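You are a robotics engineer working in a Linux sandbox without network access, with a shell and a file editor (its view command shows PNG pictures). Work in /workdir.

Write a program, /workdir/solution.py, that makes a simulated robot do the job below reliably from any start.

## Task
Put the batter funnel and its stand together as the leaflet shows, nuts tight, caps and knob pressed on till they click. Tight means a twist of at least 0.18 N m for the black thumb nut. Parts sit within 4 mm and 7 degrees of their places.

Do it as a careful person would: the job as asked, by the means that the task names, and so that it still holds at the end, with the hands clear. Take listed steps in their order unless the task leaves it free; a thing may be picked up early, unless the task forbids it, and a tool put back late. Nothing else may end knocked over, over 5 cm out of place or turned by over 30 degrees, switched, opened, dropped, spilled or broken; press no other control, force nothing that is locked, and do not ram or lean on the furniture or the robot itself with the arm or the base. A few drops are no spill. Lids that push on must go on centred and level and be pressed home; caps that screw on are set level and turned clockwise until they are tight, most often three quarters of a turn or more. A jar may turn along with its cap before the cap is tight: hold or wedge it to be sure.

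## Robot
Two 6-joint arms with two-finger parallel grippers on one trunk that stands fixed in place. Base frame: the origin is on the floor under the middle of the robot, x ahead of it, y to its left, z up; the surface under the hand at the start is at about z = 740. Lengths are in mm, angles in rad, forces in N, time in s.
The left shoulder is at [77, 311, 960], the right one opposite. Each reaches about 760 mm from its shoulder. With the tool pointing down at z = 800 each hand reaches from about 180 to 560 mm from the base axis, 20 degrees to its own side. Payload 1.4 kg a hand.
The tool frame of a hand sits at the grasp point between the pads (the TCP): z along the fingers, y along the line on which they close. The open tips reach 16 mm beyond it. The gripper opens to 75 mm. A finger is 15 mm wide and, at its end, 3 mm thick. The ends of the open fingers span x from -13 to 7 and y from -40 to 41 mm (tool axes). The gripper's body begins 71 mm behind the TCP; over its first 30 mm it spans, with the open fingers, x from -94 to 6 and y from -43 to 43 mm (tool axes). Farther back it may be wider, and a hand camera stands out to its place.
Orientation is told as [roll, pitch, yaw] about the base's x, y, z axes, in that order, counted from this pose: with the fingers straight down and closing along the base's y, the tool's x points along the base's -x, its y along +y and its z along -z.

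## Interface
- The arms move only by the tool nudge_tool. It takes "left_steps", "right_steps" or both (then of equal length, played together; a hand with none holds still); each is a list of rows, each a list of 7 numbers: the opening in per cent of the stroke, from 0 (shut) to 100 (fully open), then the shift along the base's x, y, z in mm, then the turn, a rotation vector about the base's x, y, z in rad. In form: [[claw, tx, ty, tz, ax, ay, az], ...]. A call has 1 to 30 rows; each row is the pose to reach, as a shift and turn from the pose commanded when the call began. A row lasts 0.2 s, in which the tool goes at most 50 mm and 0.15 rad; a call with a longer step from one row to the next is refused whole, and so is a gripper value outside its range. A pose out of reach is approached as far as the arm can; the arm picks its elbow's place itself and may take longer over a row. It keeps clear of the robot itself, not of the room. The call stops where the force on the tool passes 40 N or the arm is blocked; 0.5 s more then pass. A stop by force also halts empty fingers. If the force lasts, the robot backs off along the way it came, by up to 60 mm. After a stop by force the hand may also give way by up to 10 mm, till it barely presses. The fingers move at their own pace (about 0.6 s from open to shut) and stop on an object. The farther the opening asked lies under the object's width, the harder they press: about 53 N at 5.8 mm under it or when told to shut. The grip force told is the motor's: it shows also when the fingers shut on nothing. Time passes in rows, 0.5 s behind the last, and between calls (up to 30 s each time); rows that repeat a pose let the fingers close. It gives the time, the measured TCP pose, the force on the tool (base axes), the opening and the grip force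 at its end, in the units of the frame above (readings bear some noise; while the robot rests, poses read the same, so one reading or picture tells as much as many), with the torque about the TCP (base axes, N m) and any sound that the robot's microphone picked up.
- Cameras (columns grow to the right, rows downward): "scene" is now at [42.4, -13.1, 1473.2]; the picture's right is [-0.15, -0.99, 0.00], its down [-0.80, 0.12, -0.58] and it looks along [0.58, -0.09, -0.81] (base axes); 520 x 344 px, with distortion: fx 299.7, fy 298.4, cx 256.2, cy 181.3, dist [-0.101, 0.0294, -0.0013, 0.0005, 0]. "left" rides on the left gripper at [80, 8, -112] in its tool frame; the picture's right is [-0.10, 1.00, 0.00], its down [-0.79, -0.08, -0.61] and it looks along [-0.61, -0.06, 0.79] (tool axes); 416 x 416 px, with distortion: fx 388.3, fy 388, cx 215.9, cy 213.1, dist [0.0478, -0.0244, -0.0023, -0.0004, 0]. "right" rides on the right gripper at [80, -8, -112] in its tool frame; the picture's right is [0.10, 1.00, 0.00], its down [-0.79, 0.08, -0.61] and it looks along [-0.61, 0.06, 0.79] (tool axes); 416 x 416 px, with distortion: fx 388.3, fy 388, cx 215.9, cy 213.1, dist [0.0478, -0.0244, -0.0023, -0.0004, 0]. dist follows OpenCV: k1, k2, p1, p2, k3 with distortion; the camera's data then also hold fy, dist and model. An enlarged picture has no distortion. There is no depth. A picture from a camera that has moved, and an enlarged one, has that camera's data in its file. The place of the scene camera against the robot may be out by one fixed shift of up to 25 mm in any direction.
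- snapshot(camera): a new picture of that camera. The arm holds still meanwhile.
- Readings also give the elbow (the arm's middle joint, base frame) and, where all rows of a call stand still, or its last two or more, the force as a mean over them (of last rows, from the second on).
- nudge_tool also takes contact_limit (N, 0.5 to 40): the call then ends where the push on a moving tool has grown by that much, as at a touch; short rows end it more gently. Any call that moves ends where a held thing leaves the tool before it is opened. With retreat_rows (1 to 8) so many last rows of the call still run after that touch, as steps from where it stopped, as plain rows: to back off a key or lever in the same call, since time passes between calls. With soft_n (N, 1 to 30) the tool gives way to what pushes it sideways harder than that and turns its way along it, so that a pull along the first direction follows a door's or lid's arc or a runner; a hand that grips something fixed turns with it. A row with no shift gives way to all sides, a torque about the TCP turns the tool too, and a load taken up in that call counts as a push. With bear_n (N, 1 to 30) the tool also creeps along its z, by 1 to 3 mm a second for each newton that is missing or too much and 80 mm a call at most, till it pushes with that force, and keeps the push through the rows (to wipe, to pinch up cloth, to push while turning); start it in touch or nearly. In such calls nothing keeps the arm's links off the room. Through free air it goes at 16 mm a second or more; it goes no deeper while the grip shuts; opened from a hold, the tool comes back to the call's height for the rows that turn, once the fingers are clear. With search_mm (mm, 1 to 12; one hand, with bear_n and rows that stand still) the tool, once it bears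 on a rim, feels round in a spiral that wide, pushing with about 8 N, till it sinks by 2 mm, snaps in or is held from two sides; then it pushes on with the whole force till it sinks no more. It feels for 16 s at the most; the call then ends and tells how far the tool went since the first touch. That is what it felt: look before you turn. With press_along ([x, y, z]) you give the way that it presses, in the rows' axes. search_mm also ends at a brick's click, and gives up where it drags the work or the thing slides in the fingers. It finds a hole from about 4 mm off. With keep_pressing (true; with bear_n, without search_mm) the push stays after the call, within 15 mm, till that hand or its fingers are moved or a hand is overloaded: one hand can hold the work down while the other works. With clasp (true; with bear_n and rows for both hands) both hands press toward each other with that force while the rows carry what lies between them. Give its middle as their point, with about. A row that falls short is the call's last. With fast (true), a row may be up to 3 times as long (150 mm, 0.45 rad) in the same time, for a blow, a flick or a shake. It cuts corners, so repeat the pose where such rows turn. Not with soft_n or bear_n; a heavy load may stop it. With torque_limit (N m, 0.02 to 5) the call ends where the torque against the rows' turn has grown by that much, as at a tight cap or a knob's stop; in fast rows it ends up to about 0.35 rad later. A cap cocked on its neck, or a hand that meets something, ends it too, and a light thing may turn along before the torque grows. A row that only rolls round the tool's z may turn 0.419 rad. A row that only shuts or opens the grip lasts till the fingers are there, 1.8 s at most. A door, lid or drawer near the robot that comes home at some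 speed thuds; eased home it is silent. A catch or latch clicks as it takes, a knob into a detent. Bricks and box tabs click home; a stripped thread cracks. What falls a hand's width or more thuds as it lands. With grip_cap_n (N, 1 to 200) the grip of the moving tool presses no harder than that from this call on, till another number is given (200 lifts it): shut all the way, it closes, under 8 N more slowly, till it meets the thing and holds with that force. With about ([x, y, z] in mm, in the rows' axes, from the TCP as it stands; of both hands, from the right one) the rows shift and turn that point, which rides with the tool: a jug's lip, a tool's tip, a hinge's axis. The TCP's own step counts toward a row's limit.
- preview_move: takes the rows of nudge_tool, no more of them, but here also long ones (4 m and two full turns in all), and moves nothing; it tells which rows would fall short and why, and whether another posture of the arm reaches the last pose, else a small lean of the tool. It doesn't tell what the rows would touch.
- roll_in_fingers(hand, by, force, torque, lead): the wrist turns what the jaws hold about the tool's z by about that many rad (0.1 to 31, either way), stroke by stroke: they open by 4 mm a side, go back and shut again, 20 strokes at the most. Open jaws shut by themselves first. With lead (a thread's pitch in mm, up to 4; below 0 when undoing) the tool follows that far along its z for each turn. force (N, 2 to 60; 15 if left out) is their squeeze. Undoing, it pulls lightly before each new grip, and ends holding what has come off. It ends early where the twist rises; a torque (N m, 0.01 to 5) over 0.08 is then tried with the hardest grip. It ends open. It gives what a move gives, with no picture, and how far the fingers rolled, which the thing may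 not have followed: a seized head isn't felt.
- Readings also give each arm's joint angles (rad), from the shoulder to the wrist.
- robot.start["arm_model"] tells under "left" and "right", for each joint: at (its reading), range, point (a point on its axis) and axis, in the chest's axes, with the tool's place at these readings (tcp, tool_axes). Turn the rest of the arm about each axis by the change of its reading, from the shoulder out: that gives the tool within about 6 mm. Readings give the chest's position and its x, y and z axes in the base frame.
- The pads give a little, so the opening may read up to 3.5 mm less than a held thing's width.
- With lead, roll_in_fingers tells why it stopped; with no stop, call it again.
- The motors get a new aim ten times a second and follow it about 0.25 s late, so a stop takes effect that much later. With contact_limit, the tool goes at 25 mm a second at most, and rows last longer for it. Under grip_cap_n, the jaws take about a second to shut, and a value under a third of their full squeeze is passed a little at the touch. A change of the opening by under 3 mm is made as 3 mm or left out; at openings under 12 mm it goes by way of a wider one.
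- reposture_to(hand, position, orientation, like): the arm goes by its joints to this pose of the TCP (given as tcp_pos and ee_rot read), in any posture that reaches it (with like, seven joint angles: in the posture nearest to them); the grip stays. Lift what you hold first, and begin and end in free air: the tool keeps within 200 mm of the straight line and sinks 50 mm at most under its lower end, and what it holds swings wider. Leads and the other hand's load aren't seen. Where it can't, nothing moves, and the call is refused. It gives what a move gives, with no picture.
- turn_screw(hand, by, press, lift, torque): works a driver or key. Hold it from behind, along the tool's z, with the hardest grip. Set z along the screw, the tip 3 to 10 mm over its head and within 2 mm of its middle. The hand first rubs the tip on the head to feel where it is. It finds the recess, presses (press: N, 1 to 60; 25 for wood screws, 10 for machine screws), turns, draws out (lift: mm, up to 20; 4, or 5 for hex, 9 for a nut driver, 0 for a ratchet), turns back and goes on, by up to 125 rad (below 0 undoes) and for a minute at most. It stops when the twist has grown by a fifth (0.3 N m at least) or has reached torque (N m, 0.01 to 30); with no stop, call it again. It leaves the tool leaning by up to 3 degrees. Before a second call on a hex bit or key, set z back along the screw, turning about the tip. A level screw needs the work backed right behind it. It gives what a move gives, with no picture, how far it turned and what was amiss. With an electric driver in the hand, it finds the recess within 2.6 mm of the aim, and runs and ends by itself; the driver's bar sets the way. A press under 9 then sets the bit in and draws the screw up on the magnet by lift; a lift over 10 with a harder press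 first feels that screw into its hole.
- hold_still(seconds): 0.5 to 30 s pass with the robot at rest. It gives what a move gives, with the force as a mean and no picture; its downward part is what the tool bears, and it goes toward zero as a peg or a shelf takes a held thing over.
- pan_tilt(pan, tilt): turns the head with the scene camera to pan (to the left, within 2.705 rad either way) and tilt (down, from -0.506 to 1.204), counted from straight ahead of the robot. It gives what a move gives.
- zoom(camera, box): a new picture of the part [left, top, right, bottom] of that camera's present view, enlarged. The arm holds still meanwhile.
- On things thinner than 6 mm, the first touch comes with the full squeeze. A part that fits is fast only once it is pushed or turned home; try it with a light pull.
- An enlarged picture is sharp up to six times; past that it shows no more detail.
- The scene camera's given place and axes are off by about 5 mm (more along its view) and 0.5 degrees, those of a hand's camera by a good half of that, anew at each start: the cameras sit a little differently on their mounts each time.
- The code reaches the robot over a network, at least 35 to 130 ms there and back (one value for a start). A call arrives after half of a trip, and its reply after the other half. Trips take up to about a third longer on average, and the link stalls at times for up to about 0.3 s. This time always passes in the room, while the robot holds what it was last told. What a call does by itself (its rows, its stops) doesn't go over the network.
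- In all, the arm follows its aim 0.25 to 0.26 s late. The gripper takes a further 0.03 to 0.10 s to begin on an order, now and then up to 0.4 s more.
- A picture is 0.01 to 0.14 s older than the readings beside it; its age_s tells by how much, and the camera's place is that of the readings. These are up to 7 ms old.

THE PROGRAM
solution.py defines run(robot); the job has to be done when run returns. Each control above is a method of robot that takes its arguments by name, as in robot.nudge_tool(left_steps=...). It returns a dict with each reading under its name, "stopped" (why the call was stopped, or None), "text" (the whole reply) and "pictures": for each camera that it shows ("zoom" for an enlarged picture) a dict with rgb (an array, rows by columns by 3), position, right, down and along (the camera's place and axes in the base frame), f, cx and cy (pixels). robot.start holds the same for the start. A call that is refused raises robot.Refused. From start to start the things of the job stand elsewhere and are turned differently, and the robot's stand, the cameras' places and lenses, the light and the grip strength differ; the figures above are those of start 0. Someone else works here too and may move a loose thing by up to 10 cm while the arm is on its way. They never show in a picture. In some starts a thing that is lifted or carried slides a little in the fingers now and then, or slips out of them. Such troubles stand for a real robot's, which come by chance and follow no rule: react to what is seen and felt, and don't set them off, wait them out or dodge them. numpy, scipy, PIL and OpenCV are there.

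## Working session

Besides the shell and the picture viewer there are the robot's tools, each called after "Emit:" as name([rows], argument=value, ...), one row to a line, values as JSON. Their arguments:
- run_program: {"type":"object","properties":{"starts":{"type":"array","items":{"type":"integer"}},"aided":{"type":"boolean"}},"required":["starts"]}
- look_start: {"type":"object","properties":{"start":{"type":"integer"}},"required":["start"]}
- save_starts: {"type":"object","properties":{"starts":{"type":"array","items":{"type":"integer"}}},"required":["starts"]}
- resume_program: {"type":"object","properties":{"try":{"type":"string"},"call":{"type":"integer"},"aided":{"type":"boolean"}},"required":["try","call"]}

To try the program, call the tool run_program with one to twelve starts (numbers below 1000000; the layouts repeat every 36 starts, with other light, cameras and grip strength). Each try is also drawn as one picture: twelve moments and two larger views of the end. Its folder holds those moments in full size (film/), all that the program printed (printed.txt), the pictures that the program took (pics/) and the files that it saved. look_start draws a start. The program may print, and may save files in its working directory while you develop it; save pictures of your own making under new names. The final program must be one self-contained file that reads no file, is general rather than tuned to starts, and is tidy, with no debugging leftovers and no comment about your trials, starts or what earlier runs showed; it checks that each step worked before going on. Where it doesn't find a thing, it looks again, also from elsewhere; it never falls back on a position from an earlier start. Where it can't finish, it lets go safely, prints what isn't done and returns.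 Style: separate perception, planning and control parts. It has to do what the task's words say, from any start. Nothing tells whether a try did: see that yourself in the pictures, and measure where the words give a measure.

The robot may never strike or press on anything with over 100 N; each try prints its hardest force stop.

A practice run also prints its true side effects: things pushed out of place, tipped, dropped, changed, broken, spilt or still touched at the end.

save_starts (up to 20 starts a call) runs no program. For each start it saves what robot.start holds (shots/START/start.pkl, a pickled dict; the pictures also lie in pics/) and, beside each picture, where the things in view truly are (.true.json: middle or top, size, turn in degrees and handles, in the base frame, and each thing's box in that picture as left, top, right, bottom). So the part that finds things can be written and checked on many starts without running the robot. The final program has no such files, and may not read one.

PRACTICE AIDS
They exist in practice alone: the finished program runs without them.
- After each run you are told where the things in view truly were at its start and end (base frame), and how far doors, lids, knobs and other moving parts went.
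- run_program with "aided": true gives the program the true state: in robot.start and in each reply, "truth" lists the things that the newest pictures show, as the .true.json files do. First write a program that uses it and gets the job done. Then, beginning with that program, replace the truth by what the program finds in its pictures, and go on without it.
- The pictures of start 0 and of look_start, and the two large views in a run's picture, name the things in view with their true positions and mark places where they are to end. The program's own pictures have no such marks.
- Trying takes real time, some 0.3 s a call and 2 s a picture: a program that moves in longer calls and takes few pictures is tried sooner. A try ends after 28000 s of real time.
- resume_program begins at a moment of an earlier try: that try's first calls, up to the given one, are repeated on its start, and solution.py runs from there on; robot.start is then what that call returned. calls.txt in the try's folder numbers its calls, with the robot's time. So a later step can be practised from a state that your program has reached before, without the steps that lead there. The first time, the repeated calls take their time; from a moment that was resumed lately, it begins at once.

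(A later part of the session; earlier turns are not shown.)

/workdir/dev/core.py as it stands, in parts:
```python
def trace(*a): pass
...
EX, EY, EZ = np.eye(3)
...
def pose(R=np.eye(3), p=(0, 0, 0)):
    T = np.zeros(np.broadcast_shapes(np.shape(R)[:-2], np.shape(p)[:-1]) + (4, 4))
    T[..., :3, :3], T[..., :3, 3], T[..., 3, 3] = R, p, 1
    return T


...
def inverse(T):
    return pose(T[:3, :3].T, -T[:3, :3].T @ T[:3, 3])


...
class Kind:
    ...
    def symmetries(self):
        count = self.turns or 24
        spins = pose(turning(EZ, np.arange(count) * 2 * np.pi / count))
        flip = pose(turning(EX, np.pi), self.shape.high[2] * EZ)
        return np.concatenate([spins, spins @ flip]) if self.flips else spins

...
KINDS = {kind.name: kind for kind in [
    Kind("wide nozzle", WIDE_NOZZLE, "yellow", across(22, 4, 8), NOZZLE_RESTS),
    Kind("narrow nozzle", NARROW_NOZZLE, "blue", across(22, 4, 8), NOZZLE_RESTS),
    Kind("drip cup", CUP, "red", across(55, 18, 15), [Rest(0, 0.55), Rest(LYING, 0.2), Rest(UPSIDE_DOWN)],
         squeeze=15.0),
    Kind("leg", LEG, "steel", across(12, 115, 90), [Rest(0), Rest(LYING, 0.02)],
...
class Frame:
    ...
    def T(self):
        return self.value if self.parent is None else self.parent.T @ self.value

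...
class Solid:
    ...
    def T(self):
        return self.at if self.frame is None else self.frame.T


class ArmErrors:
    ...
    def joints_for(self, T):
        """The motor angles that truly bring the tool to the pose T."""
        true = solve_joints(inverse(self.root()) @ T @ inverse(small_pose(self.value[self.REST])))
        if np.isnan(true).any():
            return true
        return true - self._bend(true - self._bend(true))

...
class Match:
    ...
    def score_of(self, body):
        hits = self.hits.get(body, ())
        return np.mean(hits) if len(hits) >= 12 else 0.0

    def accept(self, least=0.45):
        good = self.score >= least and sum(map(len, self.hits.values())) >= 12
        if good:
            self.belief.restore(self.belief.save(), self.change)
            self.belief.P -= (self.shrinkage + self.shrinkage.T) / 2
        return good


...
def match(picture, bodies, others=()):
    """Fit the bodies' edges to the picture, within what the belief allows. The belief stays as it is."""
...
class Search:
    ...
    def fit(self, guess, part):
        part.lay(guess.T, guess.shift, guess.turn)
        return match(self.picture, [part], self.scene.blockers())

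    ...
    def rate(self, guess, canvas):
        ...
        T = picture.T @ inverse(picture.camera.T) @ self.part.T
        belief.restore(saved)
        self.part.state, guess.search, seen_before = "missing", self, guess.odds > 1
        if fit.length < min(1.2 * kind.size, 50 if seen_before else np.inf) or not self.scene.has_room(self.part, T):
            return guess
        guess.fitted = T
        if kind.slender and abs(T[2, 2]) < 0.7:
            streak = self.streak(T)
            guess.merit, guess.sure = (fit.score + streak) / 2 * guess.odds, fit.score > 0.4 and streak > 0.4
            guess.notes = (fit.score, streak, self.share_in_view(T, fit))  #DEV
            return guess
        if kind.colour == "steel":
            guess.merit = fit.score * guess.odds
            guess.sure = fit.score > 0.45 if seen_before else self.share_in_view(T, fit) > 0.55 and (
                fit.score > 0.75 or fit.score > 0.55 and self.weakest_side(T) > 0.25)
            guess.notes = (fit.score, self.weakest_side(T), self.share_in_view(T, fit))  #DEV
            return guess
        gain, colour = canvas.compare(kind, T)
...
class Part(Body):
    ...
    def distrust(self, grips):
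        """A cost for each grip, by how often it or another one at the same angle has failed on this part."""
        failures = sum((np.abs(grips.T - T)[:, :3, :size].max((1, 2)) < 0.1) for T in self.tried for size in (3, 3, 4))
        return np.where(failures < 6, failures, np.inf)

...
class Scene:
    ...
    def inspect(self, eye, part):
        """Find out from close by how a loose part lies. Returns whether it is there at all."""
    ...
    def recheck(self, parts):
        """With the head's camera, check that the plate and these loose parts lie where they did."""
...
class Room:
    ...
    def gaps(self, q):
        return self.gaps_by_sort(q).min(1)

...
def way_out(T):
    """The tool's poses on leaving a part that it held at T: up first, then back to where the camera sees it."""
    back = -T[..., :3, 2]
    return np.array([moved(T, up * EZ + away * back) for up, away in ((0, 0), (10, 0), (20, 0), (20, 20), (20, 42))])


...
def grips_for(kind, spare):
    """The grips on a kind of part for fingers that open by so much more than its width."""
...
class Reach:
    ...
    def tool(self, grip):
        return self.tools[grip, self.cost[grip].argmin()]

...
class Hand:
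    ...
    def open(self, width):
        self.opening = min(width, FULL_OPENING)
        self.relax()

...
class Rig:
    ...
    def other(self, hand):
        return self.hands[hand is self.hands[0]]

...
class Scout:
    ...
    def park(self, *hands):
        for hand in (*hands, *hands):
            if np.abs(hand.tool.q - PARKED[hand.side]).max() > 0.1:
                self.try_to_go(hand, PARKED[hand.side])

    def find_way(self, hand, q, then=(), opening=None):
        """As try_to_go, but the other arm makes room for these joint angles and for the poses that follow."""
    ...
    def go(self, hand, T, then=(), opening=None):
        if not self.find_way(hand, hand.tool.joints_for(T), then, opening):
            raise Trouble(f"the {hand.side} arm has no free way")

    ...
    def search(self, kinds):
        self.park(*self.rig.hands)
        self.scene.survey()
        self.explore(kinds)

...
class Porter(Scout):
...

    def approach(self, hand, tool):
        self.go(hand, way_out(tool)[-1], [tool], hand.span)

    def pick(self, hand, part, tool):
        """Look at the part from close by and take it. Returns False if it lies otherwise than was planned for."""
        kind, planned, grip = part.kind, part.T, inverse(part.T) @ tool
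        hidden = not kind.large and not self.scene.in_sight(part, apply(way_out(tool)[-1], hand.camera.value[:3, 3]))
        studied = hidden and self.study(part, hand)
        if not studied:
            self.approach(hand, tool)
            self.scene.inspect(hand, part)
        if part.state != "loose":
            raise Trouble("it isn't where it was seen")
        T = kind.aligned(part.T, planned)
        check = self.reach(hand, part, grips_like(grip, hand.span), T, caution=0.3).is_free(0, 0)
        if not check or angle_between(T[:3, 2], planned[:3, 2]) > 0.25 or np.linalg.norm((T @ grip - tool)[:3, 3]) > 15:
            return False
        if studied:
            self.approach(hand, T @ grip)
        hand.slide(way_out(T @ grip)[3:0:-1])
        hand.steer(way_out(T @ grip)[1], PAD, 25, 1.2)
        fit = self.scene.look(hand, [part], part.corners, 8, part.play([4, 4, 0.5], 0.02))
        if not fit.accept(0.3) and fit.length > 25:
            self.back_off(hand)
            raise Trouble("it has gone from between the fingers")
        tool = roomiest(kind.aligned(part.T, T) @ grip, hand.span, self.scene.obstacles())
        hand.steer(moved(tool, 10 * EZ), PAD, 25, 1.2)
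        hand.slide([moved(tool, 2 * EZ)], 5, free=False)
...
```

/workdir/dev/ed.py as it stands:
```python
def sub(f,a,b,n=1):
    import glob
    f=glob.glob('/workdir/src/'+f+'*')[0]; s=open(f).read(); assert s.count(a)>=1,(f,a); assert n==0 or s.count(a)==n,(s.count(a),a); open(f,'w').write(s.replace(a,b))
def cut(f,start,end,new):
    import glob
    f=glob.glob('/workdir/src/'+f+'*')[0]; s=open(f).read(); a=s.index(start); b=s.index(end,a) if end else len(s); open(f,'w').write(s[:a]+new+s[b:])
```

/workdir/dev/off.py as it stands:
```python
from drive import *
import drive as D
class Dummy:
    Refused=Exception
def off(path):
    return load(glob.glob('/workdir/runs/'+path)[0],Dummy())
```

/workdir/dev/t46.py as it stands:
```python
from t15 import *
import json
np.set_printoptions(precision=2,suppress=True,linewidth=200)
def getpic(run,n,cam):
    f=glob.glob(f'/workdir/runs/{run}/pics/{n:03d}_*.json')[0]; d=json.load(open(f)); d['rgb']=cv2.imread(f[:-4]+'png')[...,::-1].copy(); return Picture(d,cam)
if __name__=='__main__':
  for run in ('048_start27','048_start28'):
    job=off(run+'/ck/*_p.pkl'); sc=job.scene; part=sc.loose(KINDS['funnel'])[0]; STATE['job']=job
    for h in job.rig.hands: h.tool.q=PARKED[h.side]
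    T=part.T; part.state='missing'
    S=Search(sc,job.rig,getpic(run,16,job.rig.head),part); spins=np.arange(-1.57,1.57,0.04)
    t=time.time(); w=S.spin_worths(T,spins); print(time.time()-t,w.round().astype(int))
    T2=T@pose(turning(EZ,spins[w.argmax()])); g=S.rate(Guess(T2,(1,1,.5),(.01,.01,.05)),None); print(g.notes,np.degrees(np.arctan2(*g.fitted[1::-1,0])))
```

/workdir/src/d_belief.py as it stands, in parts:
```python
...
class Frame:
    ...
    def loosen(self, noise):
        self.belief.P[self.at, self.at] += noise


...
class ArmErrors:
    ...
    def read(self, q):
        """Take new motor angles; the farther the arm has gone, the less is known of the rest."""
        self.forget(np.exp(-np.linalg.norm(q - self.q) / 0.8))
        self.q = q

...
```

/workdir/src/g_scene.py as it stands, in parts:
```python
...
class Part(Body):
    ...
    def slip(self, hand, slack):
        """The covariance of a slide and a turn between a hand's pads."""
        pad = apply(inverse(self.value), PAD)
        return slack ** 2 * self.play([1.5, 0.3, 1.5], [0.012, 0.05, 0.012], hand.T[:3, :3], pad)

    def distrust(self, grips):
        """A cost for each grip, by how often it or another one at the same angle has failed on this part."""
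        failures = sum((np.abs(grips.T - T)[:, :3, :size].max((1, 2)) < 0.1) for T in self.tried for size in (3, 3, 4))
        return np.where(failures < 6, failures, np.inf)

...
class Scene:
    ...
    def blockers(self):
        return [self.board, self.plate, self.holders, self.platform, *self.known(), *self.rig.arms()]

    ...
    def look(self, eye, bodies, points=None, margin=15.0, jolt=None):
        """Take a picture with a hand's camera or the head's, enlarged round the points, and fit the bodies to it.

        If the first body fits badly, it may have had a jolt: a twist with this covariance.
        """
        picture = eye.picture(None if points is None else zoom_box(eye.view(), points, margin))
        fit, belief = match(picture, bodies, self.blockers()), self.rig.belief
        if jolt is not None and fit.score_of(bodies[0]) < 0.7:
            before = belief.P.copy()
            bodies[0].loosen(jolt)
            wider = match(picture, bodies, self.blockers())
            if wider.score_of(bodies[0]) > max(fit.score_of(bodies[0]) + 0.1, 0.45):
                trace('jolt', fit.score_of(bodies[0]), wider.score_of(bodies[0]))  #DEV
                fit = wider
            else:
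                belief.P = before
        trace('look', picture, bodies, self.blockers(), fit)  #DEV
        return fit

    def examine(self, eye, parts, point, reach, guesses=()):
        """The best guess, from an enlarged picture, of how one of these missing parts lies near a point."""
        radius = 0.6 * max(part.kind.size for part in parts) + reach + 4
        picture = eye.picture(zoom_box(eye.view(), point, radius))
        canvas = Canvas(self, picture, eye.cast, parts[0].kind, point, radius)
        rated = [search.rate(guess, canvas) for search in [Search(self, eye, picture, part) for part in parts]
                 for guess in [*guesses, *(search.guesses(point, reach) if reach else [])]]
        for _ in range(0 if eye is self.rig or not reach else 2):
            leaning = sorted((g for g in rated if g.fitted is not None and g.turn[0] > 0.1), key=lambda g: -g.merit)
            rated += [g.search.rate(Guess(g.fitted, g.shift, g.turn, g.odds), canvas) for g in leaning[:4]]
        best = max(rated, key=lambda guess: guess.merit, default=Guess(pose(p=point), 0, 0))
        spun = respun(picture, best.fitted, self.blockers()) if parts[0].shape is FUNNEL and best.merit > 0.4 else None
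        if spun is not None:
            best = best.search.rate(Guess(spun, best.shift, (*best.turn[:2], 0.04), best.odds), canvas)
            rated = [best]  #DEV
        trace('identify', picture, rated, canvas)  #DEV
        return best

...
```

```bash
cd /workdir; cat src/h_planning.py
```

```text
# ======================================================================================
# Planning: free room, routes, grips and regrips
# ======================================================================================

SPARE_OPENING = 14.0
PAD_POINTS = np.array([(1, 0, 3), (1, 0, 6), (1, 0, 9), (1, 0, 12), (4, 0, 12.7), (-2, 0, 12.7)])
PITCH_STEP = np.radians(10)
FULL_CIRCLE = np.arange(-17, 19) * PITCH_STEP
JOINT_LEVERS = np.array([450, 450, 350, 335, 335, 250])
SLANTS = (np.pi / 2, 0.35, -0.35, 1.2, -1.2, 0.75, -0.75)


def clearance(centres, radii, bodies, far=30.0):
    """For each set of balls in a stack, the smallest gap to any of the bodies (at most far)."""
    flat, radii = centres.reshape(-1, 3), np.tile(radii, len(centres))
    gaps = np.full(len(flat), far)
    low, high = flat.min(0) - radii.max() - far, flat.max(0) + radii.max() + far
    for body in bodies:
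        T, shape = body.T, body.shape
        corners = apply(T, shape.corners)
        if (corners.max(0) > low).all() and (corners.min(0) < high).all():
            local = apply(inverse(T), flat)
            outside = np.maximum(np.abs(local - shape.middle) - (shape.high - shape.middle), 0)
            near = np.flatnonzero(np.sqrt((outside * outside).sum(1)) - radii < gaps)
            if len(near):
                gaps[near] = np.minimum(gaps[near], shape.distance(local[near]) - radii[near])
    return gaps.reshape(len(centres), -1).min(1)


def arm_balls(arm, q, balls):
    """Centres and radii of the balls that ride with the tool and of those round the links, for a stack of angles."""
    T, points, axes = arm.rough_chain(q)
    shoulder, elbow, wrist, knuckle = np.moveaxis(points[:, 1:5], 1, 0)
    links = [knuckle + 62 * axes[:, 4], (knuckle + wrist) / 2, *np.linspace(wrist, elbow, 6), (shoulder + elbow) / 2]
    return (np.concatenate([apply(T, balls[:, :3]), np.stack(links, 1)], 1),
            np.r_[balls[:, 3], np.full(len(links), 44.0)])


def gaps_between(centres, radii, other_centres, other_radii):
    """For each set of balls in a stack, the smallest gap to one other set of balls."""
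    gaps = cdist(centres.reshape(-1, 3), other_centres) - other_radii
    return (gaps.min(1).reshape(len(centres), -1) - radii).min(1)


class Room:
    """What one arm, with these balls riding on its tool, has to keep clear of, and the clutter that it should."""

    def __init__(self, arm, balls, bodies, other=None, clutter=()):
        self.arm, self.balls, self.bodies, self.other, self.clutter = arm, balls, bodies, other, clutter

    def gaps_by_sort(self, q):
        """For each set of angles, the least gap to known things and that to the clutter.

        The robot shuns its own trunk going by the readings, not the truth.
        """
        centres, radii = arm_balls(self.arm, np.asarray(q), self.balls)
        as_read = apply(moved(chain(np.asarray(q))[0], self.arm.foot), self.balls[:, :3])
        gaps = np.minimum(clearance(centres, radii, self.bodies), clearance(as_read, self.balls[:, 3], [Solid(TRUNK)]))
        if self.other is not None:
            gaps = np.minimum(gaps, gaps_between(centres, radii, *self.other) - 10)
        return np.c_[gaps, clearance(centres, radii, self.clutter)]

    def gaps(self, q):
        return self.gaps_by_sort(q).min(1)

    def waypoints(self, ends, end_tools):
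        """Joint angles to try on the way: first above both ends, then scattered between them, the nearest first."""
        rng = np.random.default_rng(0)
        inward = unit((self.arm.root()[:3, 3] - end_tools[:, :3, 3]) * [1, 1, 0])
        raised = [self.arm.rough_joints_for(moved(end_tools, up * EZ + back * inward))
                  for up in (35, 80, 0, 140, 200) for back in (0, 60, 140) if up or back]
        mixed = ends[0] + rng.uniform(-0.1, 1.1, (400, 1)) * (ends[1] - ends[0])
        mixed += rng.normal([0, -0.35, 0, 0, 0, 0], [0.3, 0.35, 0.35, 0.5, 0.4, 0.4], mixed.shape)
        nodes = np.vstack(raised + [mixed[cdist(mixed * JOINT_LEVERS, ends * JOINT_LEVERS).sum(1).argsort()]])
        return nodes[joint_room(nodes) > 0.05]

    def route(self, goal, margin=20.0):
        """The corners of a free way in joint space from where the arm is to the goal, or None.

        Ways are grown from both ends until they meet. Near the ends they may be as tight as the ends are.
        """
        ends = np.array([self.arm.q, goal])
        end_gaps, end_tools = self.gaps_by_sort(ends), self.arm.rough_chain(ends)[0]

        def free(q):
            away = cdist(self.arm.rough_chain(q)[0][:, :3, 3], end_tools[:, :3, 3])
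            return (self.gaps_by_sort(q) > np.minimum((end_gaps - 1.5 + 0.2 * away[..., None]).min(1), margin)).all(1)

        def passable(a, b):
            q = np.linspace(a, b, int(travel(a, b) / 12) + 2)
            return free(q[2::5] if len(q) > 10 else q).all() and free(q).all()

        def extended(ways, q):
            nearest = sorted(ways, key=lambda way: np.linalg.norm((way[-1] - q) * JOINT_LEVERS))[:2]
            return next(([*way, q] for way in nearest if passable(way[-1], q)), None)

        def shortened(way):
            k = next((k for k in range(len(way) - 1, 1, -1) if passable(way[0], way[k])), 1)
            return [way[k], *shortened(way[k:])] if len(way) > 1 else []

        if passable(*ends):
            return [goal]
        nodes, outward, homeward = self.waypoints(ends, end_tools), [[ends[0]]], [[goal]]
        for q in nodes[free(nodes)][:120]:
            out, home = extended(outward, q), extended(homeward, q)
            if out and home:
                return shortened(out + home[-2::-1])
            outward += [out] if out else []
            homeward += [home] if home else []
        return None


def strain(q, least_room):
    """A cost for postures near the joints' limits and with a stretched elbow."""
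    room = joint_room(q)
    cost = 2 * np.maximum(0.9 - q[..., 2], 0) + 3 * np.maximum(0.3 - room, 0) + 0.15 * (q[..., 4:] ** 2).sum(-1)
    return np.where(room > least_room, cost, np.inf)


def way_out(T):
    """The tool's poses on leaving a part that it held at T: up first, then back to where the camera sees it."""
    back = -T[..., :3, 2]
    return np.array([moved(T, up * EZ + away * back) for up, away in ((0, 0), (10, 0), (20, 0), (20, 20), (20, 42))])


@dataclass
class Grips:
    """Poses of the tool in a part's frame. Those that differ in pitch alone follow each other in rows.

    The fingers come with the opening, and have the part if they stop between the two widths.
    """

    T: np.ndarray
    pitch: np.ndarray
    cost: np.ndarray
    opening: float
    row: int = 1
    widths: tuple = ()


def depth_cost(pad):
    """Grips cost least where they have the part deep between the middles of the pads."""
    return 0.012 * (pad[..., 2] - 3) ** 2 + 0.1 * np.abs(pad[..., 0] - 1)


@lru_cache(None)
def grips_for(kind, spare):
    """The grips on a kind of part for fingers that open by so much more than its width."""
    pitches = FULL_CIRCLE if kind.turns == 0 else np.arange(-3, 10) * PITCH_STEP
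    poses, cost = [], []
    for (point, heading, _), pad in itertools.product(kind.holds, PAD_POINTS[:4] if kind.turns else PAD_POINTS):
        R = tool_axes(heading, pitches)
        poses.append(pose(R, point - R @ pad))
        cost += [depth_cost(pad)] * len(pitches)
    poses, opening = np.concatenate(poses), min(kind.width + spare, FULL_OPENING)
    balls = hand_balls(round(opening))
    cost = np.where(clearance(apply(poses, balls[:, :3]), balls[:, 3], [Solid(kind.shape)]) > 1.5, cost, np.inf)
    return Grips(poses, np.resize(pitches, len(poses)), cost, opening, len(pitches), (kind.width - 5, kind.width + 5))


def slanted_grips(kind, slant):
    """Grips that close across a small part at a slant, or along its axis. They serve to get it out of a tight spot."""
    R = turning(EX, slant) @ tool_axes(0.0, FULL_CIRCLE)
    across = (kind.shape.skin - kind.shape.middle) @ R[0, :, 1]
    middle = kind.shape.middle + R[0, :, 1] * (across.max() + across.min()) / 2
    poses = np.concatenate([pose(R, middle - R @ pad) for pad in PAD_POINTS[2:]])
    cost = np.repeat(depth_cost(PAD_POINTS[2:]), len(FULL_CIRCLE))
    return Grips(poses, np.resize(FULL_CIRCLE, len(poses)), cost, np.ptp(across) + 7,
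                 widths=(6, np.ptp(across) + 3))


def rescue_grips(kind):
    return [] if kind.large else [grips_for(kind, 7), *(slanted_grips(kind, slant) for slant in SLANTS)]


def wall_and_spout_grips(kind):
    """The funnel's grips, and those on its spout, which serve only to turn it round when it has fallen over."""
    spout = [((0, 0, 13), heading, 13.8) for heading in np.arange(12) * np.pi / 12]
    grips = grips_for(replace(kind, holds=kind.holds + spout, turns=0), 25.0)
    return replace(grips, pitch=np.where(grips.T[:, 2, 3] > 60, grips.pitch, np.pi), widths=(0, 19))


def levels_of_care(kind):
    """What to plan with, the safest first: the grips, whether stopovers are allowed, and the caution."""
    for spare, with_stopovers, caution in ((14, False, 1), (7, False, 1), (14, True, 1), (7, True, 1), (6, True, 0.6)):
        yield grips_for(kind, spare), with_stopovers, caution
    if kind.shape is FUNNEL:
        yield wall_and_spout_grips(kind), True, 0.6


def turning_grips(kind):
    """Grips on a nut that is home, so high that the fingertips stay clear of what is under it."""
    pitches = np.arange(2, 7) * PITCH_STEP
    R = tool_axes(0.0, pitches)
    poses = pose(R, 10.5 * EZ - R @ [3.5, 0, 12.2])
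    return replace(grips_for(kind, SPARE_OPENING), T=poses, pitch=pitches, cost=0 * pitches)


def grips_like(T, opening, leeway=0.0):
    """The grip T, and what it would be if the part were turned between the pads by up to the leeway."""
    turns = np.linspace(-leeway, leeway, 7) if leeway > 0.05 else np.zeros(1)
    poses = T @ pose(p=PAD) @ pose(turning(EY, turns)) @ pose(p=-PAD)
    return Grips(poses, 0 * turns, 5 * np.abs(turns), opening)


class Reach:
    """What each grip costs one arm on a part in a given pose. Collisions are checked in full only on demand.

    Plans are made with full caution, so that the moves, checked with less, still find room.
    A part that has to be pressed needs a firm posture.
    """

    def __init__(self, arm, kind, grips, T, floors, bodies, lift=30.0, extra=0.0, caution=1.0, firm=False):
        self.arm, self.part_pose = arm, T
        self.least_room, self.least_gap = 0.1 * caution, 2.6 * caution - 1.6
        shut = hand_balls(round(kind.width))
        self.room = Room(arm, np.vstack([hand_balls(round(grips.opening)), shut[shut[:, 2] > 0]]), bodies)
        self.tools = (T @ kind.symmetries) @ grips.T[:, None]
        self.cost = np.full(self.tools.shape[:2], np.inf)
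        self.cost[:] = (grips.cost + extra)[:, None]
        self.cost[self.tools[..., 2, 2] > 0.3] = np.inf
        for rise in (0, lift):
            left = np.isfinite(self.cost)
            self.cost[left] += strain(arm.rough_joints_for(moved(self.tools[left], rise * EZ)), self.least_room) / 2
        left = np.isfinite(self.cost)
        if firm:
            give = softness(arm.rough_joints_for(self.tools[left]))
            self.cost[left] += np.where(give < 9 / caution, give ** 2 / 6, np.inf)
        if left.any():
            balls = self.room.balls[ConvexHull(self.room.balls[:, :3]).vertices]
            low = clearance(apply(self.tools[left], balls[:, :3]), balls[:, 3], floors, far=3.0) < self.least_gap
            self.cost[left] += np.where(low, np.inf, 0)
        self.checked = np.zeros(len(self.cost), bool)

    @property
    def least(self):
        return self.cost.min(1)

    def check(self, grip):
        self.checked[grip] = True
        turns = np.flatnonzero(np.isfinite(self.cost[grip]))
        if len(turns) == 0:
            return
        q = self.arm.rough_joints_for(way_out(self.tools[grip, turns]))
        gaps = self.room.gaps(np.nan_to_num(q).reshape(-1, 6)).reshape(len(q), -1)
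        gaps = np.where(joint_room(q) > self.least_room / 2, gaps, -9)
        tight = 0.25 * np.maximum(4 - gaps[0], 0) + 0.15 * np.maximum(10 - gaps[2:].min(0), 0)
        self.cost[grip, turns] += np.where(gaps.min(0) > self.least_gap, tight, np.inf)

    def is_free(self, grip, turn):
        self.check(grip)
        return np.isfinite(self.cost[grip, turn])

    def tool(self, grip):
        return self.tools[grip, self.cost[grip].argmin()]

    def arc(self, grip):
        """The longest run of the grip's free tool poses round the part, clockwise, that the joints can follow."""
        self.check(grip)
        free = np.isfinite(self.cost[grip])
        q = self.arm.rough_joints_for(self.tools[grip])
        joined = free & np.roll(free, 1) & (np.abs(q - np.roll(q, 1, 0)).max(1) < 0.6)
        runs = [[k, *(j - 1 for j in itertools.takewhile(joined.__getitem__, range(k, k - 16, -1)))]
                for k in np.flatnonzero(free)]
        return self.tools[grip, max(runs, key=len, default=[])]

    def best(self):
        """The tool's pose for the cheapest grip that is free, or None."""
        while np.isfinite(self.least.min()):
            grip = self.least.argmin()
            if self.checked[grip]:
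                return self.tool(grip)
            self.check(grip)
        return None


@dataclass
class Stop:
    """A pose on a part's way to its place, with each hand's reach there."""

    reaches: list
    T: np.ndarray
    leeway: float = 0.0

    def taking(self):
        return np.concatenate([reach.least for reach in self.reaches])

    def leaving(self, row):
        """For each grip: the cost of letting the part go here, and the grip whose tool pose serves for it."""
        costs, steps = self.taking(), int(self.leeway / PITCH_STEP)
        index, shifts = np.arange(len(costs)), np.arange(-steps, steps + 1)[:, None]
        near = index - index % row + (index + shifts) % row
        options = costs[near] + 5 * PITCH_STEP * np.abs(shifts)
        return options.min(0), near[options.argmin(0), index]


def cheapest_way(start, stopovers, goal, row):
    """The cost and first move (hand's number, tool's pose, next stop) of the best way by up to two stopovers."""
    stops = [start, *stopovers, goal]
    takes, leaves = [s.taking() for s in stops], [s.leaving(row) for s in stops]
    count = len(takes[0]) // len(start.reaches)
    moves = np.array([(take + [cost for cost, _ in leaves]).min(1) for take in takes]) + 6.0
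    for _ in range(400):
        total = moves[0, :, None] + moves + moves[:, -1]
        np.fill_diagonal(total, moves[0] + moves[:, -1])
        total[[0, -1]] = total[:, [0, -1]] = np.inf
        total[-1, -1] = moves[0, -1]
        if not np.isfinite(total.min()):
            break
        path = list(dict.fromkeys([0, *np.unravel_index(total.argmin(), total.shape), len(stops) - 1]))
        grips = [(takes[a] + leaves[b][0]).argmin() for a, b in zip(path, path[1:])]
        used = [use for a, b, g in zip(path, path[1:], grips) for use in ((a, g), (b, leaves[b][1][g]))]
        unchecked = [(i, g) for i, g in dict.fromkeys(used) if not stops[i].reaches[g // count].checked[g % count]]
        if not unchecked:
            hand = grips[0] // count
            return total.min(), hand, start.reaches[hand].tool(grips[0] % count), stops[path[1]]
        for i, g in unchecked:
            stops[i].reaches[g // count].check(g % count)
            takes[i], leaves[i] = stops[i].taking(), stops[i].leaving(row)
            moves[i] = (takes[i] + [cost for cost, _ in leaves]).min(1) + 6.0
            moves[:, i] = (takes + leaves[i][0]).min(1) + 6.0
    return np.inf, None, None, None


def roomy_spots(scene, part):
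    """Points on the board where a part may be set down: two on either side of the plate."""
    spots = np.array([(x, y, BOARD_Z) for x in (-100, -50, 0, 50, 100) for y in np.arange(-380, 381, 40.0)])
    girth = min(np.median(part.shape.high - part.shape.low), 60)
    room = clearance(spots[:, None] + 8 * EZ, np.zeros(1), scene.things(part), far=150.0) - girth / 2
    room = np.minimum(room, (BOARD_HALF - np.abs(spots[:, :2])).min(1) - part.kind.size / 2 + 15)
    remote = np.linalg.norm(apply(inverse(scene.rig.base.T), spots)[:, :2] - [400, 0], axis=1)
    worth = np.minimum(room, 50) - 0.06 * remote
    for side in (1, -1):
        left = (spots[:, 1] * side > 0) & (room > 8)
        for _ in range(2):
            if left.any():
                spot = spots[np.where(left, worth, -np.inf).argmax()]
                left &= np.linalg.norm(spots - spot, axis=1) > 110
                yield spot


def laid_out(scene, part, rests):
    """The free poses on the roomy spots of a part that lies in these ways, given as (axes, leeway)."""
    kind, skin = part.kind, part.shape.skin[::len(part.shape.skin) // 150 + 1]
    poses = [(kind.centred(R, spot + kind.half_height(R) * EZ), leeway) for spot in roomy_spots(scene, part)
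             for R, leeway in rests]
    return [(T, leeway) for T, leeway in poses
            if clearance(apply(T, skin)[None], np.zeros(len(skin)), scene.things(part)) > 7]


def resting_places(scene, part):
    """Poses, each with its leeway, in which a part will stay when it is set down."""
    return laid_out(scene, part, [(R, rest.leeway) for rest in part.kind.rests if rest.leeway
                                  for R in part.kind.orientations(rest.tilt, 0.8)])


def makeshift_places(scene, part):
    """The like for a held part that fits none of those: poses that are handy for the arm, from which it may tip."""
    return laid_out(scene, part, [(R, 0.3) for R in tool_axes(np.arange(8) * np.pi / 4, 0.3) @ part.value[:3, :3]])


def roomiest(tool, opening, bodies):
    """Of the poses within two millimetres of the tool's, the one at which the open fingertips have most room."""
    shifts = np.array([(x, y, 0) for x in (0, -1.5, 1.5) for y in (0, -1, 1, -2, 2)])
    tools, balls = tool @ pose(p=shifts), hand_balls(round(opening))
    tips = balls[balls[:, 2] > -5]
    centres = apply(moved(tools, 3 * EZ), tips[:, :3]).reshape(-1, 1, 3)
    gaps = clearance(centres, np.zeros(1), bodies).reshape(len(tools), -1) - tips[:, 3]
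    return tools[(np.exp(-gaps).max(1) + 0.04 * np.linalg.norm(shifts, axis=1)).argmin()]


def camera_poses(arm, mount, focus, distances, pitches):
    """Tool poses that aim the hand's camera at a point, a little beyond the fingertips, and their joint angles."""
    heading, pitch, distance = combinations(np.arange(20) * np.pi / 10, pitches, distances)
    R = tool_axes(heading, pitch)
    tools = pose(R, focus - R @ unit([-0.48, 0, 0.88]) * distance[:, None] - R @ mount[:3, 3])
    q = arm.rough_joints_for(tools)
    return tools[joint_room(q) > 0.12], q[joint_room(q) > 0.12]


def open_views(hand, room, points, bodies):
    """Joint angles, each with its worth, at which a hand's camera looks down on these points past the bodies."""
    focus = points.mean(0)
    distances = np.array([215, 285, 365]) + np.ptp(points, axis=0).max() / 2
    tools, q = camera_poses(hand.tool, hand.camera.value, focus, distances, (-0.6, -0.3, 0.0, 0.3))
    eyes = apply(tools, hand.camera.value[:3, 3])
    worth, far = 0.85 - np.abs(unit(eyes - focus)[:, 2] - 0.85), np.linalg.norm(eyes - focus, axis=1) / 2000
    return [(worth[k] * unhidden(points, eyes[k], bodies).mean() ** 2 - far[k], q[k])
            for k in np.flatnonzero(room.gaps(q) > 22 if len(q) else [])]


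def side_views(hand, room, first_eye, focus, bodies, blockers):
    """Joint angles, the best first, at which a hand's camera adds most to another eye's view of bodies at a point."""
    tools, q = camera_poses(hand.tool, hand.camera.value, focus, (235, 290, 360, 450), (-0.1, 0.2, 0.5, 0.8))
    if len(q) == 0:
        return []
    eyes = apply(tools, hand.camera.value[:3, 3])
    rays, distance = unit(focus - eyes), np.linalg.norm(focus - eyes, axis=1)
    worth = (1 - (rays @ unit(focus - first_eye)) ** 2) / np.sqrt(distance)
    worth *= np.exp(-0.1 * np.abs(q - hand.tool.q).max(1)) * (room.gaps(q) > 22)
    blockers, ranked = [b for b in blockers if b is not hand and b not in hand.limbs], []
    for k in [k for k in np.argsort(-worth)[:45] if worth[k] > 0]:
        shares = []
        for body in bodies:
            rows = body.shape.edges(apply(inverse(body.T), eyes[k]), 3.0)
            X = apply(body.T, rows[:, :3] + 0.25 * rows[:, 6:9])
            X = X[np.linalg.norm(X - focus, axis=1) < 22 + bodies[0].shape.high[1]]
            shares.append(unhidden(X[::len(X) // 150 + 1], eyes[k], blockers).mean() if len(X) else 1)
        ranked.append((worth[k] * min(shares), k))
    return [q[k] for value, k in sorted(ranked, reverse=True) if value > 0]
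```

```bash
cd /workdir; cp -r src src_052; for d in runs/052_start*; do echo $d $(stat -c %y $d/pics/000* 2>/dev/null | head -1 | cut -c12-19) $(stat -c %y $d/printed.txt | cut -c12-19) $(tail -1 $d/calls.txt | cut -c1-60); done; grep -n "^PLACES" -B22 -A22 src/b_shapes.py | cut -c1-150; sed -n '/^class Body/,/^class /p' src/d_belief.py; ls runs/052_start97/ck runs/052_start92/ck; grep -n "look\|TROUBLE\|jolt\|entered" runs/052_start97/printed.txt | sed -n '1,400p' | awk -F: '$1>0' | grep -n -B14 -m1 "TROUBLE" | cut -c1-170
```

```text
runs/052_start104 00:00:00 18:49:23 1189 1313.7 s nudge_tool
runs/052_start106 00:00:00 19:04:18 1250 1631.6 s nudge_tool
runs/052_start81 00:00:00 19:02:51 1163 1520.7 s nudge_tool
runs/052_start82 00:00:00 18:38:04 835 841.6 s zoom
runs/052_start83 00:00:00 19:02:40 1264 1560.0 s nudge_tool
runs/052_start84 00:00:00 19:06:47 1318 1662.7 s nudge_tool
runs/052_start89 00:00:00 18:59:35 1011 1388.6 s nudge_tool
runs/052_start92 00:00:00 18:36:35 818 759.1 s nudge_tool
runs/052_start93 00:00:00 19:03:41 1244 1600.6 s nudge_tool
runs/052_start94 00:00:00 19:08:21 1424 1779.3 s nudge_tool
runs/052_start96 00:00:00 19:41:36 2390 2373.0 s nudge_tool
runs/052_start97 00:00:00 18:40:42 945 939.0 s nudge_tool
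238-
239-    name: str
240-    kind: str
241-    carrier: str
242-    at: tuple
243-    entry: float
244-    finish: str = "rest"
245-    clear: float = 0.0
246-    tip: tuple = (0.0, 0.0, 0.0)
247-    guides: tuple = ()
248-    lever: float = 12.0
249-    pitch: float = 0.45
250-    stop: float = 0.0
251-    headroom: float = 0.0
252-    sway: tuple = (0.2, 0.004)
253-
254-    def __post_init__(self):
255-        self.clear = max(self.clear, self.entry + 14)
256-
257-
258-LEGS = ("far leg", "left leg", "right leg")
259-BRIDGE_Z = RING_THICKNESS + EAR_THICKNESS
260:PLACES = [
261-    Place("wide nozzle", "wide nozzle", "plate", (*PEGS[1], 0), 15),
262-    Place("narrow nozzle", "narrow nozzle", "plate", (*PEGS[0], 0), 15),
263-    Place("drip cup", "drip cup", "plate", (0, 0, 0), 4.2, clear=32, lever=25, headroom=3.5),
264-    *[Place(name, "leg", "plate", (x, y, 0), 24, lever=30, pitch=0.6, sway=(0.1, 0.012))
265-      for name, (x, y) in zip(LEGS, SOCKETS)],
266-    Place("carrier ring", "carrier ring", "plate", (0, 0, SHOULDER), 16, guides=LEGS, lever=70,
267-          sway=((1.8, 1.8, 0.3), (0.004, 0.004, 0.025))),
268-    *[Place("cap on the " + name, "cap", "carrier ring", (x, y, RING_THICKNESS), 16 - RING_THICKNESS, "click",
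269-            pitch=0.3, stop=2) for name, (x, y) in zip(LEGS, SOCKETS)],
270-    Place("funnel", "funnel", "carrier ring", (0, 0, RING_THICKNESS - EAR_Z), STUD_TOP - RING_THICKNESS, clear=125,
271-          tip=(0, 0, EAR_Z), lever=70),
272-    Place("valve rod", "valve rod", "funnel", (0, 0, 2), 24, clear=140, lever=30, pitch=0.6, sway=(0.3, 0.012)),
273-    Place("spring", "spring", "valve rod", (0, 0, COLLAR_TOP), 161 - COLLAR_TOP, pitch=0.7),
274-    Place("bridge", "bridge", "carrier ring", (0, 0, BRIDGE_Z), STUD_TOP - BRIDGE_Z, guides=("valve rod", "funnel"),
275-          lever=70),
276-    *[Place(side + " thumb nut", "thumb nut", "carrier ring", (x, y, BRIDGE_Z + BRIDGE_TOP),
277-            STUD_TOP - BRIDGE_Z - BRIDGE_TOP, "screw", guides=("bridge",), stop=6)
278-      for side, (x, y) in zip(("left", "right"), STUDS)],
279-    Place("knob", "knob", "valve rod", (0, 0, 149.4), 11.6, "click", guides=("bridge",), stop=2),
280-]
class Body(Frame):
    def __init__(self, belief, shape, value, covariance, parent=None):
        super().__init__(belief, value, covariance, parent)
        self.shape = shape


class Solid:
runs/052_start92/ck:
0070_0.pkl
0070_p.pkl
0116_1.pkl
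0162_2.pkl
0177_t.pkl
0257_3.pkl
0305_t.pkl
0313_t.pkl
0398_4.pkl
0442_5.pkl
0458_t.pkl
0488_t.pkl
0497_t.pkl
0544_t.pkl
0595_t.pkl
0607_t.pkl
0615_t.pkl
0666_t.pkl
0674_t.pkl
0768_t.pkl
0776_t.pkl
0817_t.pkl

runs/052_start97/ck:
0072_p.pkl
0075_0.pkl
0124_1.pkl
0171_2.pkl
0183_t.pkl
0258_3.pkl
0302_4.pkl
0345_5.pkl
0372_t.pkl
0417_t.pkl
0436_t.pkl
0554_t.pkl
0625_t.pkl
0687_t.pkl
0781_t.pkl
0831_t.pkl
0899_t.pkl
0914_t.pkl
0929_t.pkl
0944_t.pkl
```

```bash
cd /workdir; sed -n '/^class Fit/,$p' src/e_matching.py; cat dev/t15.py | head -50; cat emb.py | head -40; cat build.py
```

```text
from off import *
def why(job,part,T=None,lift=30.,caution=1.,spare=14.):
    grips=grips_for(part.kind,spare); T=part.T if T is None else T
    print(part.kind.name,apply(T,part.shape.middle),'base',apply(inverse(job.rig.base.T),apply(T,part.shape.middle)),'tilt',np.degrees(np.arccos(T[2,2])).round())
    for hand in job.rig.hands:
        r=job.reach(hand,part,grips,T,lift=lift,caution=caution)
        tools=r.tools; ok=np.isfinite(grips.cost)[:,None]&(tools[...,2,2]<.3)
        q=hand.tool.rough_joints_for(tools); j=ok&(joint_room(q)>.1)&(joint_room(hand.tool.rough_joints_for(moved(tools,lift*EZ)))>.1)
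        a=np.isfinite(r.cost)
        for g in range(len(r.cost)): r.check(g)
        b=np.isfinite(r.cost)
        print(' ',hand.side,'down',ok.sum(),'joints',j.sum(),'floors',a.sum(),'all',b.sum(),'pitches',sorted(set(np.degrees(grips.pitch[b.any(1)]).round().astype(int).tolist())))
if __name__=='__main__':
    job=off('025_start11/ck/*_9.pkl'); part=job.scene.loose(KINDS['cap'])[0]; why(job,part)
    for T,l in resting_places(job.scene,part)[:10]: why(job,part,T)
    why(job,part,job.scene.target(PLACES[9]))
    job=off('021_start15/ck/*_0.pkl')
    for p in job.scene.known():
        if not p.kind.large: why(job,p)
"""self-contained logging build"""
import subprocess,sys
subprocess.run(['python3','/workdir/build.py'])
out='import sys,types\n'
for m in ('core','tools','drive'):
    out+=f"m=sys.modules[{m!r}]=types.ModuleType({m!r}); exec(compile({open(f'/workdir/dev/{m}.py').read()!r},'/workdir/dev/{m}.py','exec'),m.__dict__)\n"
out+=f"def run(robot): sys.modules['drive'].drive(robot,{sys.argv[1]})\n"
open('/workdir/solution.py','w').write(out)
import glob,sys
src='\n\n'.join(open(f).read().rstrip('\n')+'\n' for f in sorted(glob.glob('/workdir/src/*.py')))
open('/workdir/dev/core.py','w').write('def trace(*a): pass\n'+src)
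final=''.join(l for l in src.splitlines(True) if not l.rstrip().endswith('#DEV'))
compile(final,'final','exec')
open('/workdir/dev/final.py','w').write(final)
if 'final' in sys.argv: open('/workdir/solution.py','w').write(final)
print(len(final.splitlines()),'lines')
```

```bash
cd /workdir; for d in runs/052_start{89,94,96,92}; do echo $d $(stat -c '%z' $d/printed.txt $d/calls.txt $d/film $d $d/ck/* | cut -c12-19 | sed -n '1,5p'); done; stat -c '%n %y' runs/052* | grep -v "start[0-9]* " | head -3; stat -c '%y' dev/core.py
cd dev; cat > e53.py <<'EOF'
from ed import *
sub('f_','''            guess.merit, guess.sure = (fit.score + streak) / 2 * guess.odds, fit.score > 0.4 and streak > 0.4
''','''            guess.merit = (fit.score + streak) / 2 * guess.odds
            guess.sure = fit.score > 0.4 and streak > 0.25 and fit.score + streak > (1.0 if seen_before else 1.15)
''')
sub('g_','''        failures = sum((np.abs(grips.T - T)[:, :3, :size].max((1, 2)) < 0.1) for T in self.tried for size in (3, 3, 4))
''','''        apart = [np.abs(grips.T[:, None] - self.kind.symmetries @ T)[..., :3, :] for T in self.tried]
        failures = sum(gaps[..., :size].max((2, 3)).min(1) < 0.1 for gaps in apart for size in (3, 3, 4))
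''')
sub('j_','''    def approach(self, hand, tool):
        self.go(hand, way_out(tool)[-1], [tool], hand.span)
''','''    def approach(self, hand, part, tool):
        """Go to where the hand's camera sees the part before a grip. Returns whether there was a free way."""
        if self.find_way(hand, hand.tool.joints_for(way_out(tool)[-1]), [tool], hand.span):
            return True
        part.tried.append(inverse(part.T) @ tool)
        return False
''')
sub('j_','''Returns False if it lies otherwise than was planned for."""''','''Returns False if the plan for it doesn't hold."""''')
sub('j_','''            self.approach(hand, tool)
            self.scene.inspect(hand, part)
''','''            if not self.approach(hand, part, tool):
                return False
            self.scene.inspect(hand, part)
''')
sub('j_','''        if studied:
            self.approach(hand, T @ grip)
''','''        if studied and not self.approach(hand, part, T @ grip):
            return False
''')
sub('j_','''        self.park(*self.rig.hands)
        eyes = list(''','''        self.park(*self.rig.hands)
        scene.recheck([])
        eyes = list(''')
EOF
python3 e53.py; cd ..; python3 build.py; sed -n '/^class Match\|^class Fit\|^def match/,/^def zzz/p' src/e_matching.py | head -120; cat dev/off.py; ls runs/052_start97/pics | grep -E "^1(7[3-9]|8[0-3])"; grep -n "slender" src/b_shapes.py; ls runs/052_start97
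```

```text
runs/052_start89 18:59:35 19:00:04 19:00:04 19:00:04 18:16:48
runs/052_start94 19:08:21 19:08:58 19:08:58 19:08:58 18:16:06
runs/052_start96 19:41:36 19:42:46 19:42:46 19:42:46 18:16:22
runs/052_start92 18:36:35 18:37:00 18:37:00 18:37:04 18:15:55
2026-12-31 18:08:43.417345469 +0000
3167 lines
class Match:
    """A fit of bodies to a picture: the share of their edges that was found, the length of those that should show,
    and what the fit would do to the belief.
    """

    score: float = 0.0
    length: float = 0.0
    surprise: float = 0.0
    belief: Belief = None
    change: np.ndarray = None
    shrinkage: np.ndarray = None
    hits: dict = field(default_factory=dict)

    def score_of(self, body):
        hits = self.hits.get(body, ())
        return np.mean(hits) if len(hits) >= 12 else 0.0

    def accept(self, least=0.45):
        good = self.score >= least and sum(map(len, self.hits.values())) >= 12
        if good:
            self.belief.restore(self.belief.save(), self.change)
            self.belief.P -= (self.shrinkage + self.shrinkage.T) / 2
        return good


def shape_doubt(picture, body, rows):
    """The covariance of the twist that small errors of a shape can feign: mostly a shift along the line of sight."""
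    sight = rows[:, :3].mean(0) - apply(inverse(body.T), picture.T[:3, 3])
    extent = rows[:, :3].std(0).max() + 1
    along = np.r_[sight * 0.12 / extent, 0, 0, 0]
    A = adjoint(pose(p=rows[:, :3].mean(0)))
    return A @ spread(0.07, 0.0003 + 0.06 / extent) @ A.T + np.outer(along, along)


def edge_information(G, offsets, weights, outline, scale, doubt):
    """The normal equations of one body's edges, allowing for outlines that seem a little too wide or narrow."""
    J = np.c_[G, outline]
    H, b = J.T @ (J * weights[:, None]), J.T @ (weights * offsets)
    own = H[6, 6] + 1 / (0.3 ** 2 + (0.06 * scale) ** 2)
    H, b = H[:6, :6] - np.outer(H[:6, 6], H[6, :6]) / own, b[:6] - H[:6, 6] * b[6] / own
    damping = np.linalg.inv(np.eye(6) + H @ doubt)
    return damping @ H, damping @ b


def match(picture, bodies, others=()):
    """Fit the bodies' edges to the picture, within what the belief allows. The belief stays as it is."""
    belief, camera = picture.camera.belief, picture.camera
    picture.T, saved = camera.T, belief.save()
    blockers = list(bodies) + [b for b in others if b not in bodies]
    seen = [(b, visible_edges(picture, b, blockers, 6)) for b in bodies]
    seen = [(b, rows) for b, rows in seen if len(rows) >= 4]
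    if not seen:
        return Match()
    bodies = [b for b, _ in seen]
    Z = np.vstack([b.relative_to(camera) for b in bodies])
    units = np.tile([1, 1, 1, 100, 100, 100], len(bodies))
    variance, axes = np.linalg.eigh(Z @ belief.P @ Z.T * np.outer(units, units))
    axes, sigma = axes[:, variance > 1e-6], np.sqrt(variance[variance > 1e-6])
    twists = (axes * sigma / units[:, None]).reshape(len(bodies), 6, -1)
    gain = belief.P @ Z.T @ (units[:, None] * axes / sigma)

    parts = [edge_geometry(picture, b.T, rows) for b, rows in seen]
    x = search_offset(picture, np.vstack([p[0] for p in parts]), np.vstack([p[1] for p in parts]),
                      np.vstack([p[2] @ B for p, B in zip(parts, twists)]))
    for turn, reach in enumerate((5, 4, 3, 2.5, 2.5)):
        belief.restore(saved, gain @ x)
        picture.T = camera.T
        if turn in (0, 2):
            samples = [visible_edges(picture, b, blockers, 4) for b in bodies]
        found = []
        for body, rows, B in zip(bodies, samples, twists):
            if len(rows):
                u, normals, motion = edge_geometry(picture, body.T, rows)
                scale = picture.scale_at(apply(body.T, body.shape.middle))
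                found.append((np.einsum("ni,nij->nj", normals, motion), *picture.nearest_edges(u, normals, reach),
                              rows[:, 9], scale, shape_doubt(picture, body, rows), B, body))
        start = x
        for _ in range(3):
            H, b = np.eye(len(x)), np.zeros(len(x))
            for G, offsets, strength, outline, scale, doubt, B, _ in found:
                weights = 2 * strength / (1 + ((offsets - G @ B @ (x - start)) / (0.25 * reach)) ** 2)
                A, pull = edge_information(G, offsets, weights, outline, scale, doubt)
                H += B.T @ A @ B
                b += B.T @ (pull + A @ B @ start)
            x = np.linalg.solve(H, b)
    belief.restore(saved)
    picture.T = camera.T
    if not found:
        return Match()
    hits = {body: edge_hits(offsets - G @ B @ (x - start), strength, scale)
            for G, offsets, strength, _, scale, _, B, body in found}
    every = np.concatenate(list(hits.values()))
    return Match(every.mean(), 4 * len(every) / scale, float(np.sqrt(x @ x)), belief, gain @ x,
                 gain @ (np.eye(len(x)) - np.linalg.inv(H)) @ gain.T, hits)
from drive import *
import drive as D
class Dummy:
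    Refused=Exception
def off(path):
    return load(glob.glob('/workdir/runs/'+path)[0],Dummy())
176_left.json
176_left.png
177_zoom.json
177_zoom.png
178_zoom.json
178_zoom.png
180_zoom.json
180_zoom.png
181_zoom.json
181_zoom.png
161:    def slender(self):
calls.txt
ck
film
film.png
log.txt
looks
pics
printed.txt
solution.py
```

```bash
cd /workdir/dev; cat > e54.py <<'EOF'
from ed import *
import re
s=open('/workdir/src/g_scene.py').read()
a=s.index("        fit, belief = match(picture, bodies, self.blockers()), self.rig.belief\n")
b=s.index("    def examine(")
s=s[:a]+'''        fit = match(picture, bodies, self.blockers())
        if jolt is not None and fit.score_of(bodies[0]) < 0.7:
            fit = self.refit(picture, bodies, jolt, fit)
        trace('look', picture, bodies, self.blockers(), fit)  #DEV
        return fit

    def refit(self, picture, bodies, jolt, fit):
        """The fit after a jolt to the first body, if that is plainly better. A held leg or rod may have slid far."""
        body, belief = bodies[0], self.rig.belief
        value, down = body.value, -np.sign(body.T[2, 2]) * EZ
        sliding = body in self.parts and body.state == "held" and body.kind.slender and fit.score_of(body) < 0.45
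        best, least = (fit, value, belief.P.copy()), max(fit.score_of(body) + 0.1, 0.45)
        body.loosen(jolt)
        for slide in (0, 12, 24, 36) if sliding else (0,):
            body.value = value @ pose(p=slide * down)
            wider = match(picture, bodies, self.blockers())
            if wider.score_of(body) > max(least, 0.65 if slide else 0):
                best, least = (wider, body.value, belief.P), wider.score_of(body) + 0.1
        fit, body.value, belief.P = best
        return fit

'''+s[b:]
open('/workdir/src/g_scene.py','w').write(s)
EOF
python3 e54.py; cd ..; python3 build.py; sed -n '/^class Belief/,/^class Body/p' src/d_belief.py | grep -v '^$' | head -110; cd dev; cat > t60.py <<'EOF'
from t46 import *
job=off('052_start97/ck/0183_t.pkl'); STATE['job']=job; sc=job.scene
hand=[h for h in job.rig.hands if h.load][0]; part=hand.load; helper=job.rig.other(hand)
class Eye:
    def picture(s,box): return getpic('052_start97',181,helper.camera)
    def view(s): return helper.view()
v=part.value.copy()
fit=sc.look(Eye(),[part,sc.plate],None,15,part.slip(hand,4.0)); print(fit.score_of(part),fit.accept(0.4),(inverse(v)@part.value)[:3,3])
g=grips_for(KINDS['cap'],14); p=[p for p in sc.parts if p.kind.name=='cap'][0]; print(p.distrust(g)); p.tried=[p.kind.symmetries[5]@g.T[20]]; print(p.distrust(g)[15:25])
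for p in sc.parts:
    g=grips_for(p.kind,14); p.tried=[g.T[3]]*2; t=time.time(); d=p.distrust(g); print(p.kind.name,d.shape,(d>0).sum(),np.isinf(d).sum(),round(time.time()-t,3),end='; ')
EOF
timeout 25 python3 t60.py
```

```text
3176 lines
class Belief:
    """The estimates of all quantities that pictures can correct, with their joint covariance."""
    def __init__(self):
        self.P = np.zeros((0, 0))
        self.members = []
    def enlist(self, member, covariance):
        start = len(self.P)
        self.P = np.pad(self.P, (0, len(covariance)))
        self.P[start:, start:] = covariance
        self.members.append(member)
        return slice(start, len(self.P))
    def save(self):
        return [m.value for m in self.members]
    def restore(self, saved, change=None):
        for member, value in zip(self.members, saved):
            member.value = value if change is None else member.changed(value, change[member.at])
    def redefine(self, at, rows, noise):
        """Make the errors at this place a linear function of all present errors, plus noise."""
        cross = rows @ self.P
        own = cross @ rows.T + noise
        self.P[at, :], self.P[:, at] = cross, cross.T
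        self.P[at, at] = own
class Frame:
    """A pose relative to a parent frame (or the world), corrected by a twist in its own axes."""
    def __init__(self, belief, value, covariance, parent=None):
        self.belief, self.value, self.parent = belief, value, parent
        self.at = belief.enlist(self, covariance)
    @staticmethod
    def changed(value, twist):
        return value @ small_pose(twist)
    @property
    def T(self):
        return self.value if self.parent is None else self.parent.T @ self.value
    def sensitivity(self):
        """The frame's twist in the world for each error of the belief."""
        M = np.zeros((6, len(self.belief.P))) if self.parent is None else self.parent.sensitivity()
        M[:, self.at] += adjoint(self.T)
        return M
    def relative_to(self, other):
        """The twist of this frame against another, in its own axes, for each error of the belief."""
        M = self.sensitivity() if other is None else self.sensitivity() - other.sensitivity()
        return adjoint(inverse(self.T)) @ M
    def doubt(self, other, point=(0, 0, 0)):
        """The covariance of a point of this frame against another frame, in the world's axes."""
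        Z = self.T[:3, :3] @ np.c_[np.eye(3), -skew(point)] @ self.relative_to(other)
        return Z @ self.belief.P @ Z.T
    def hand_over(self, parent, noise):
        """From now on the frame rides with another parent."""
        T = self.T
        self.belief.redefine(self.at, self.relative_to(parent), noise)
        self.parent, self.value = parent, T if parent is None else inverse(parent.T) @ T
    def reset(self, T, covariance, parent=None):
        self.belief.redefine(self.at, np.zeros((6, len(self.belief.P))), covariance)
        self.parent, self.value = parent, T if parent is None else inverse(parent.T) @ T
    def loosen(self, noise):
        self.belief.P[self.at, self.at] += noise
class Body(Frame):
Traceback (most recent call last):
  File "/workdir/dev/t60.py", line 3, in <module>
    hand=[h for h in job.rig.hands if h.load][0]; part=hand.load; helper=job.rig.other(hand)
         ~~~~~~~~~~~~~~~~~~~~~~~~~~~~~~~~~~~~^^^
IndexError: list index out of range
```

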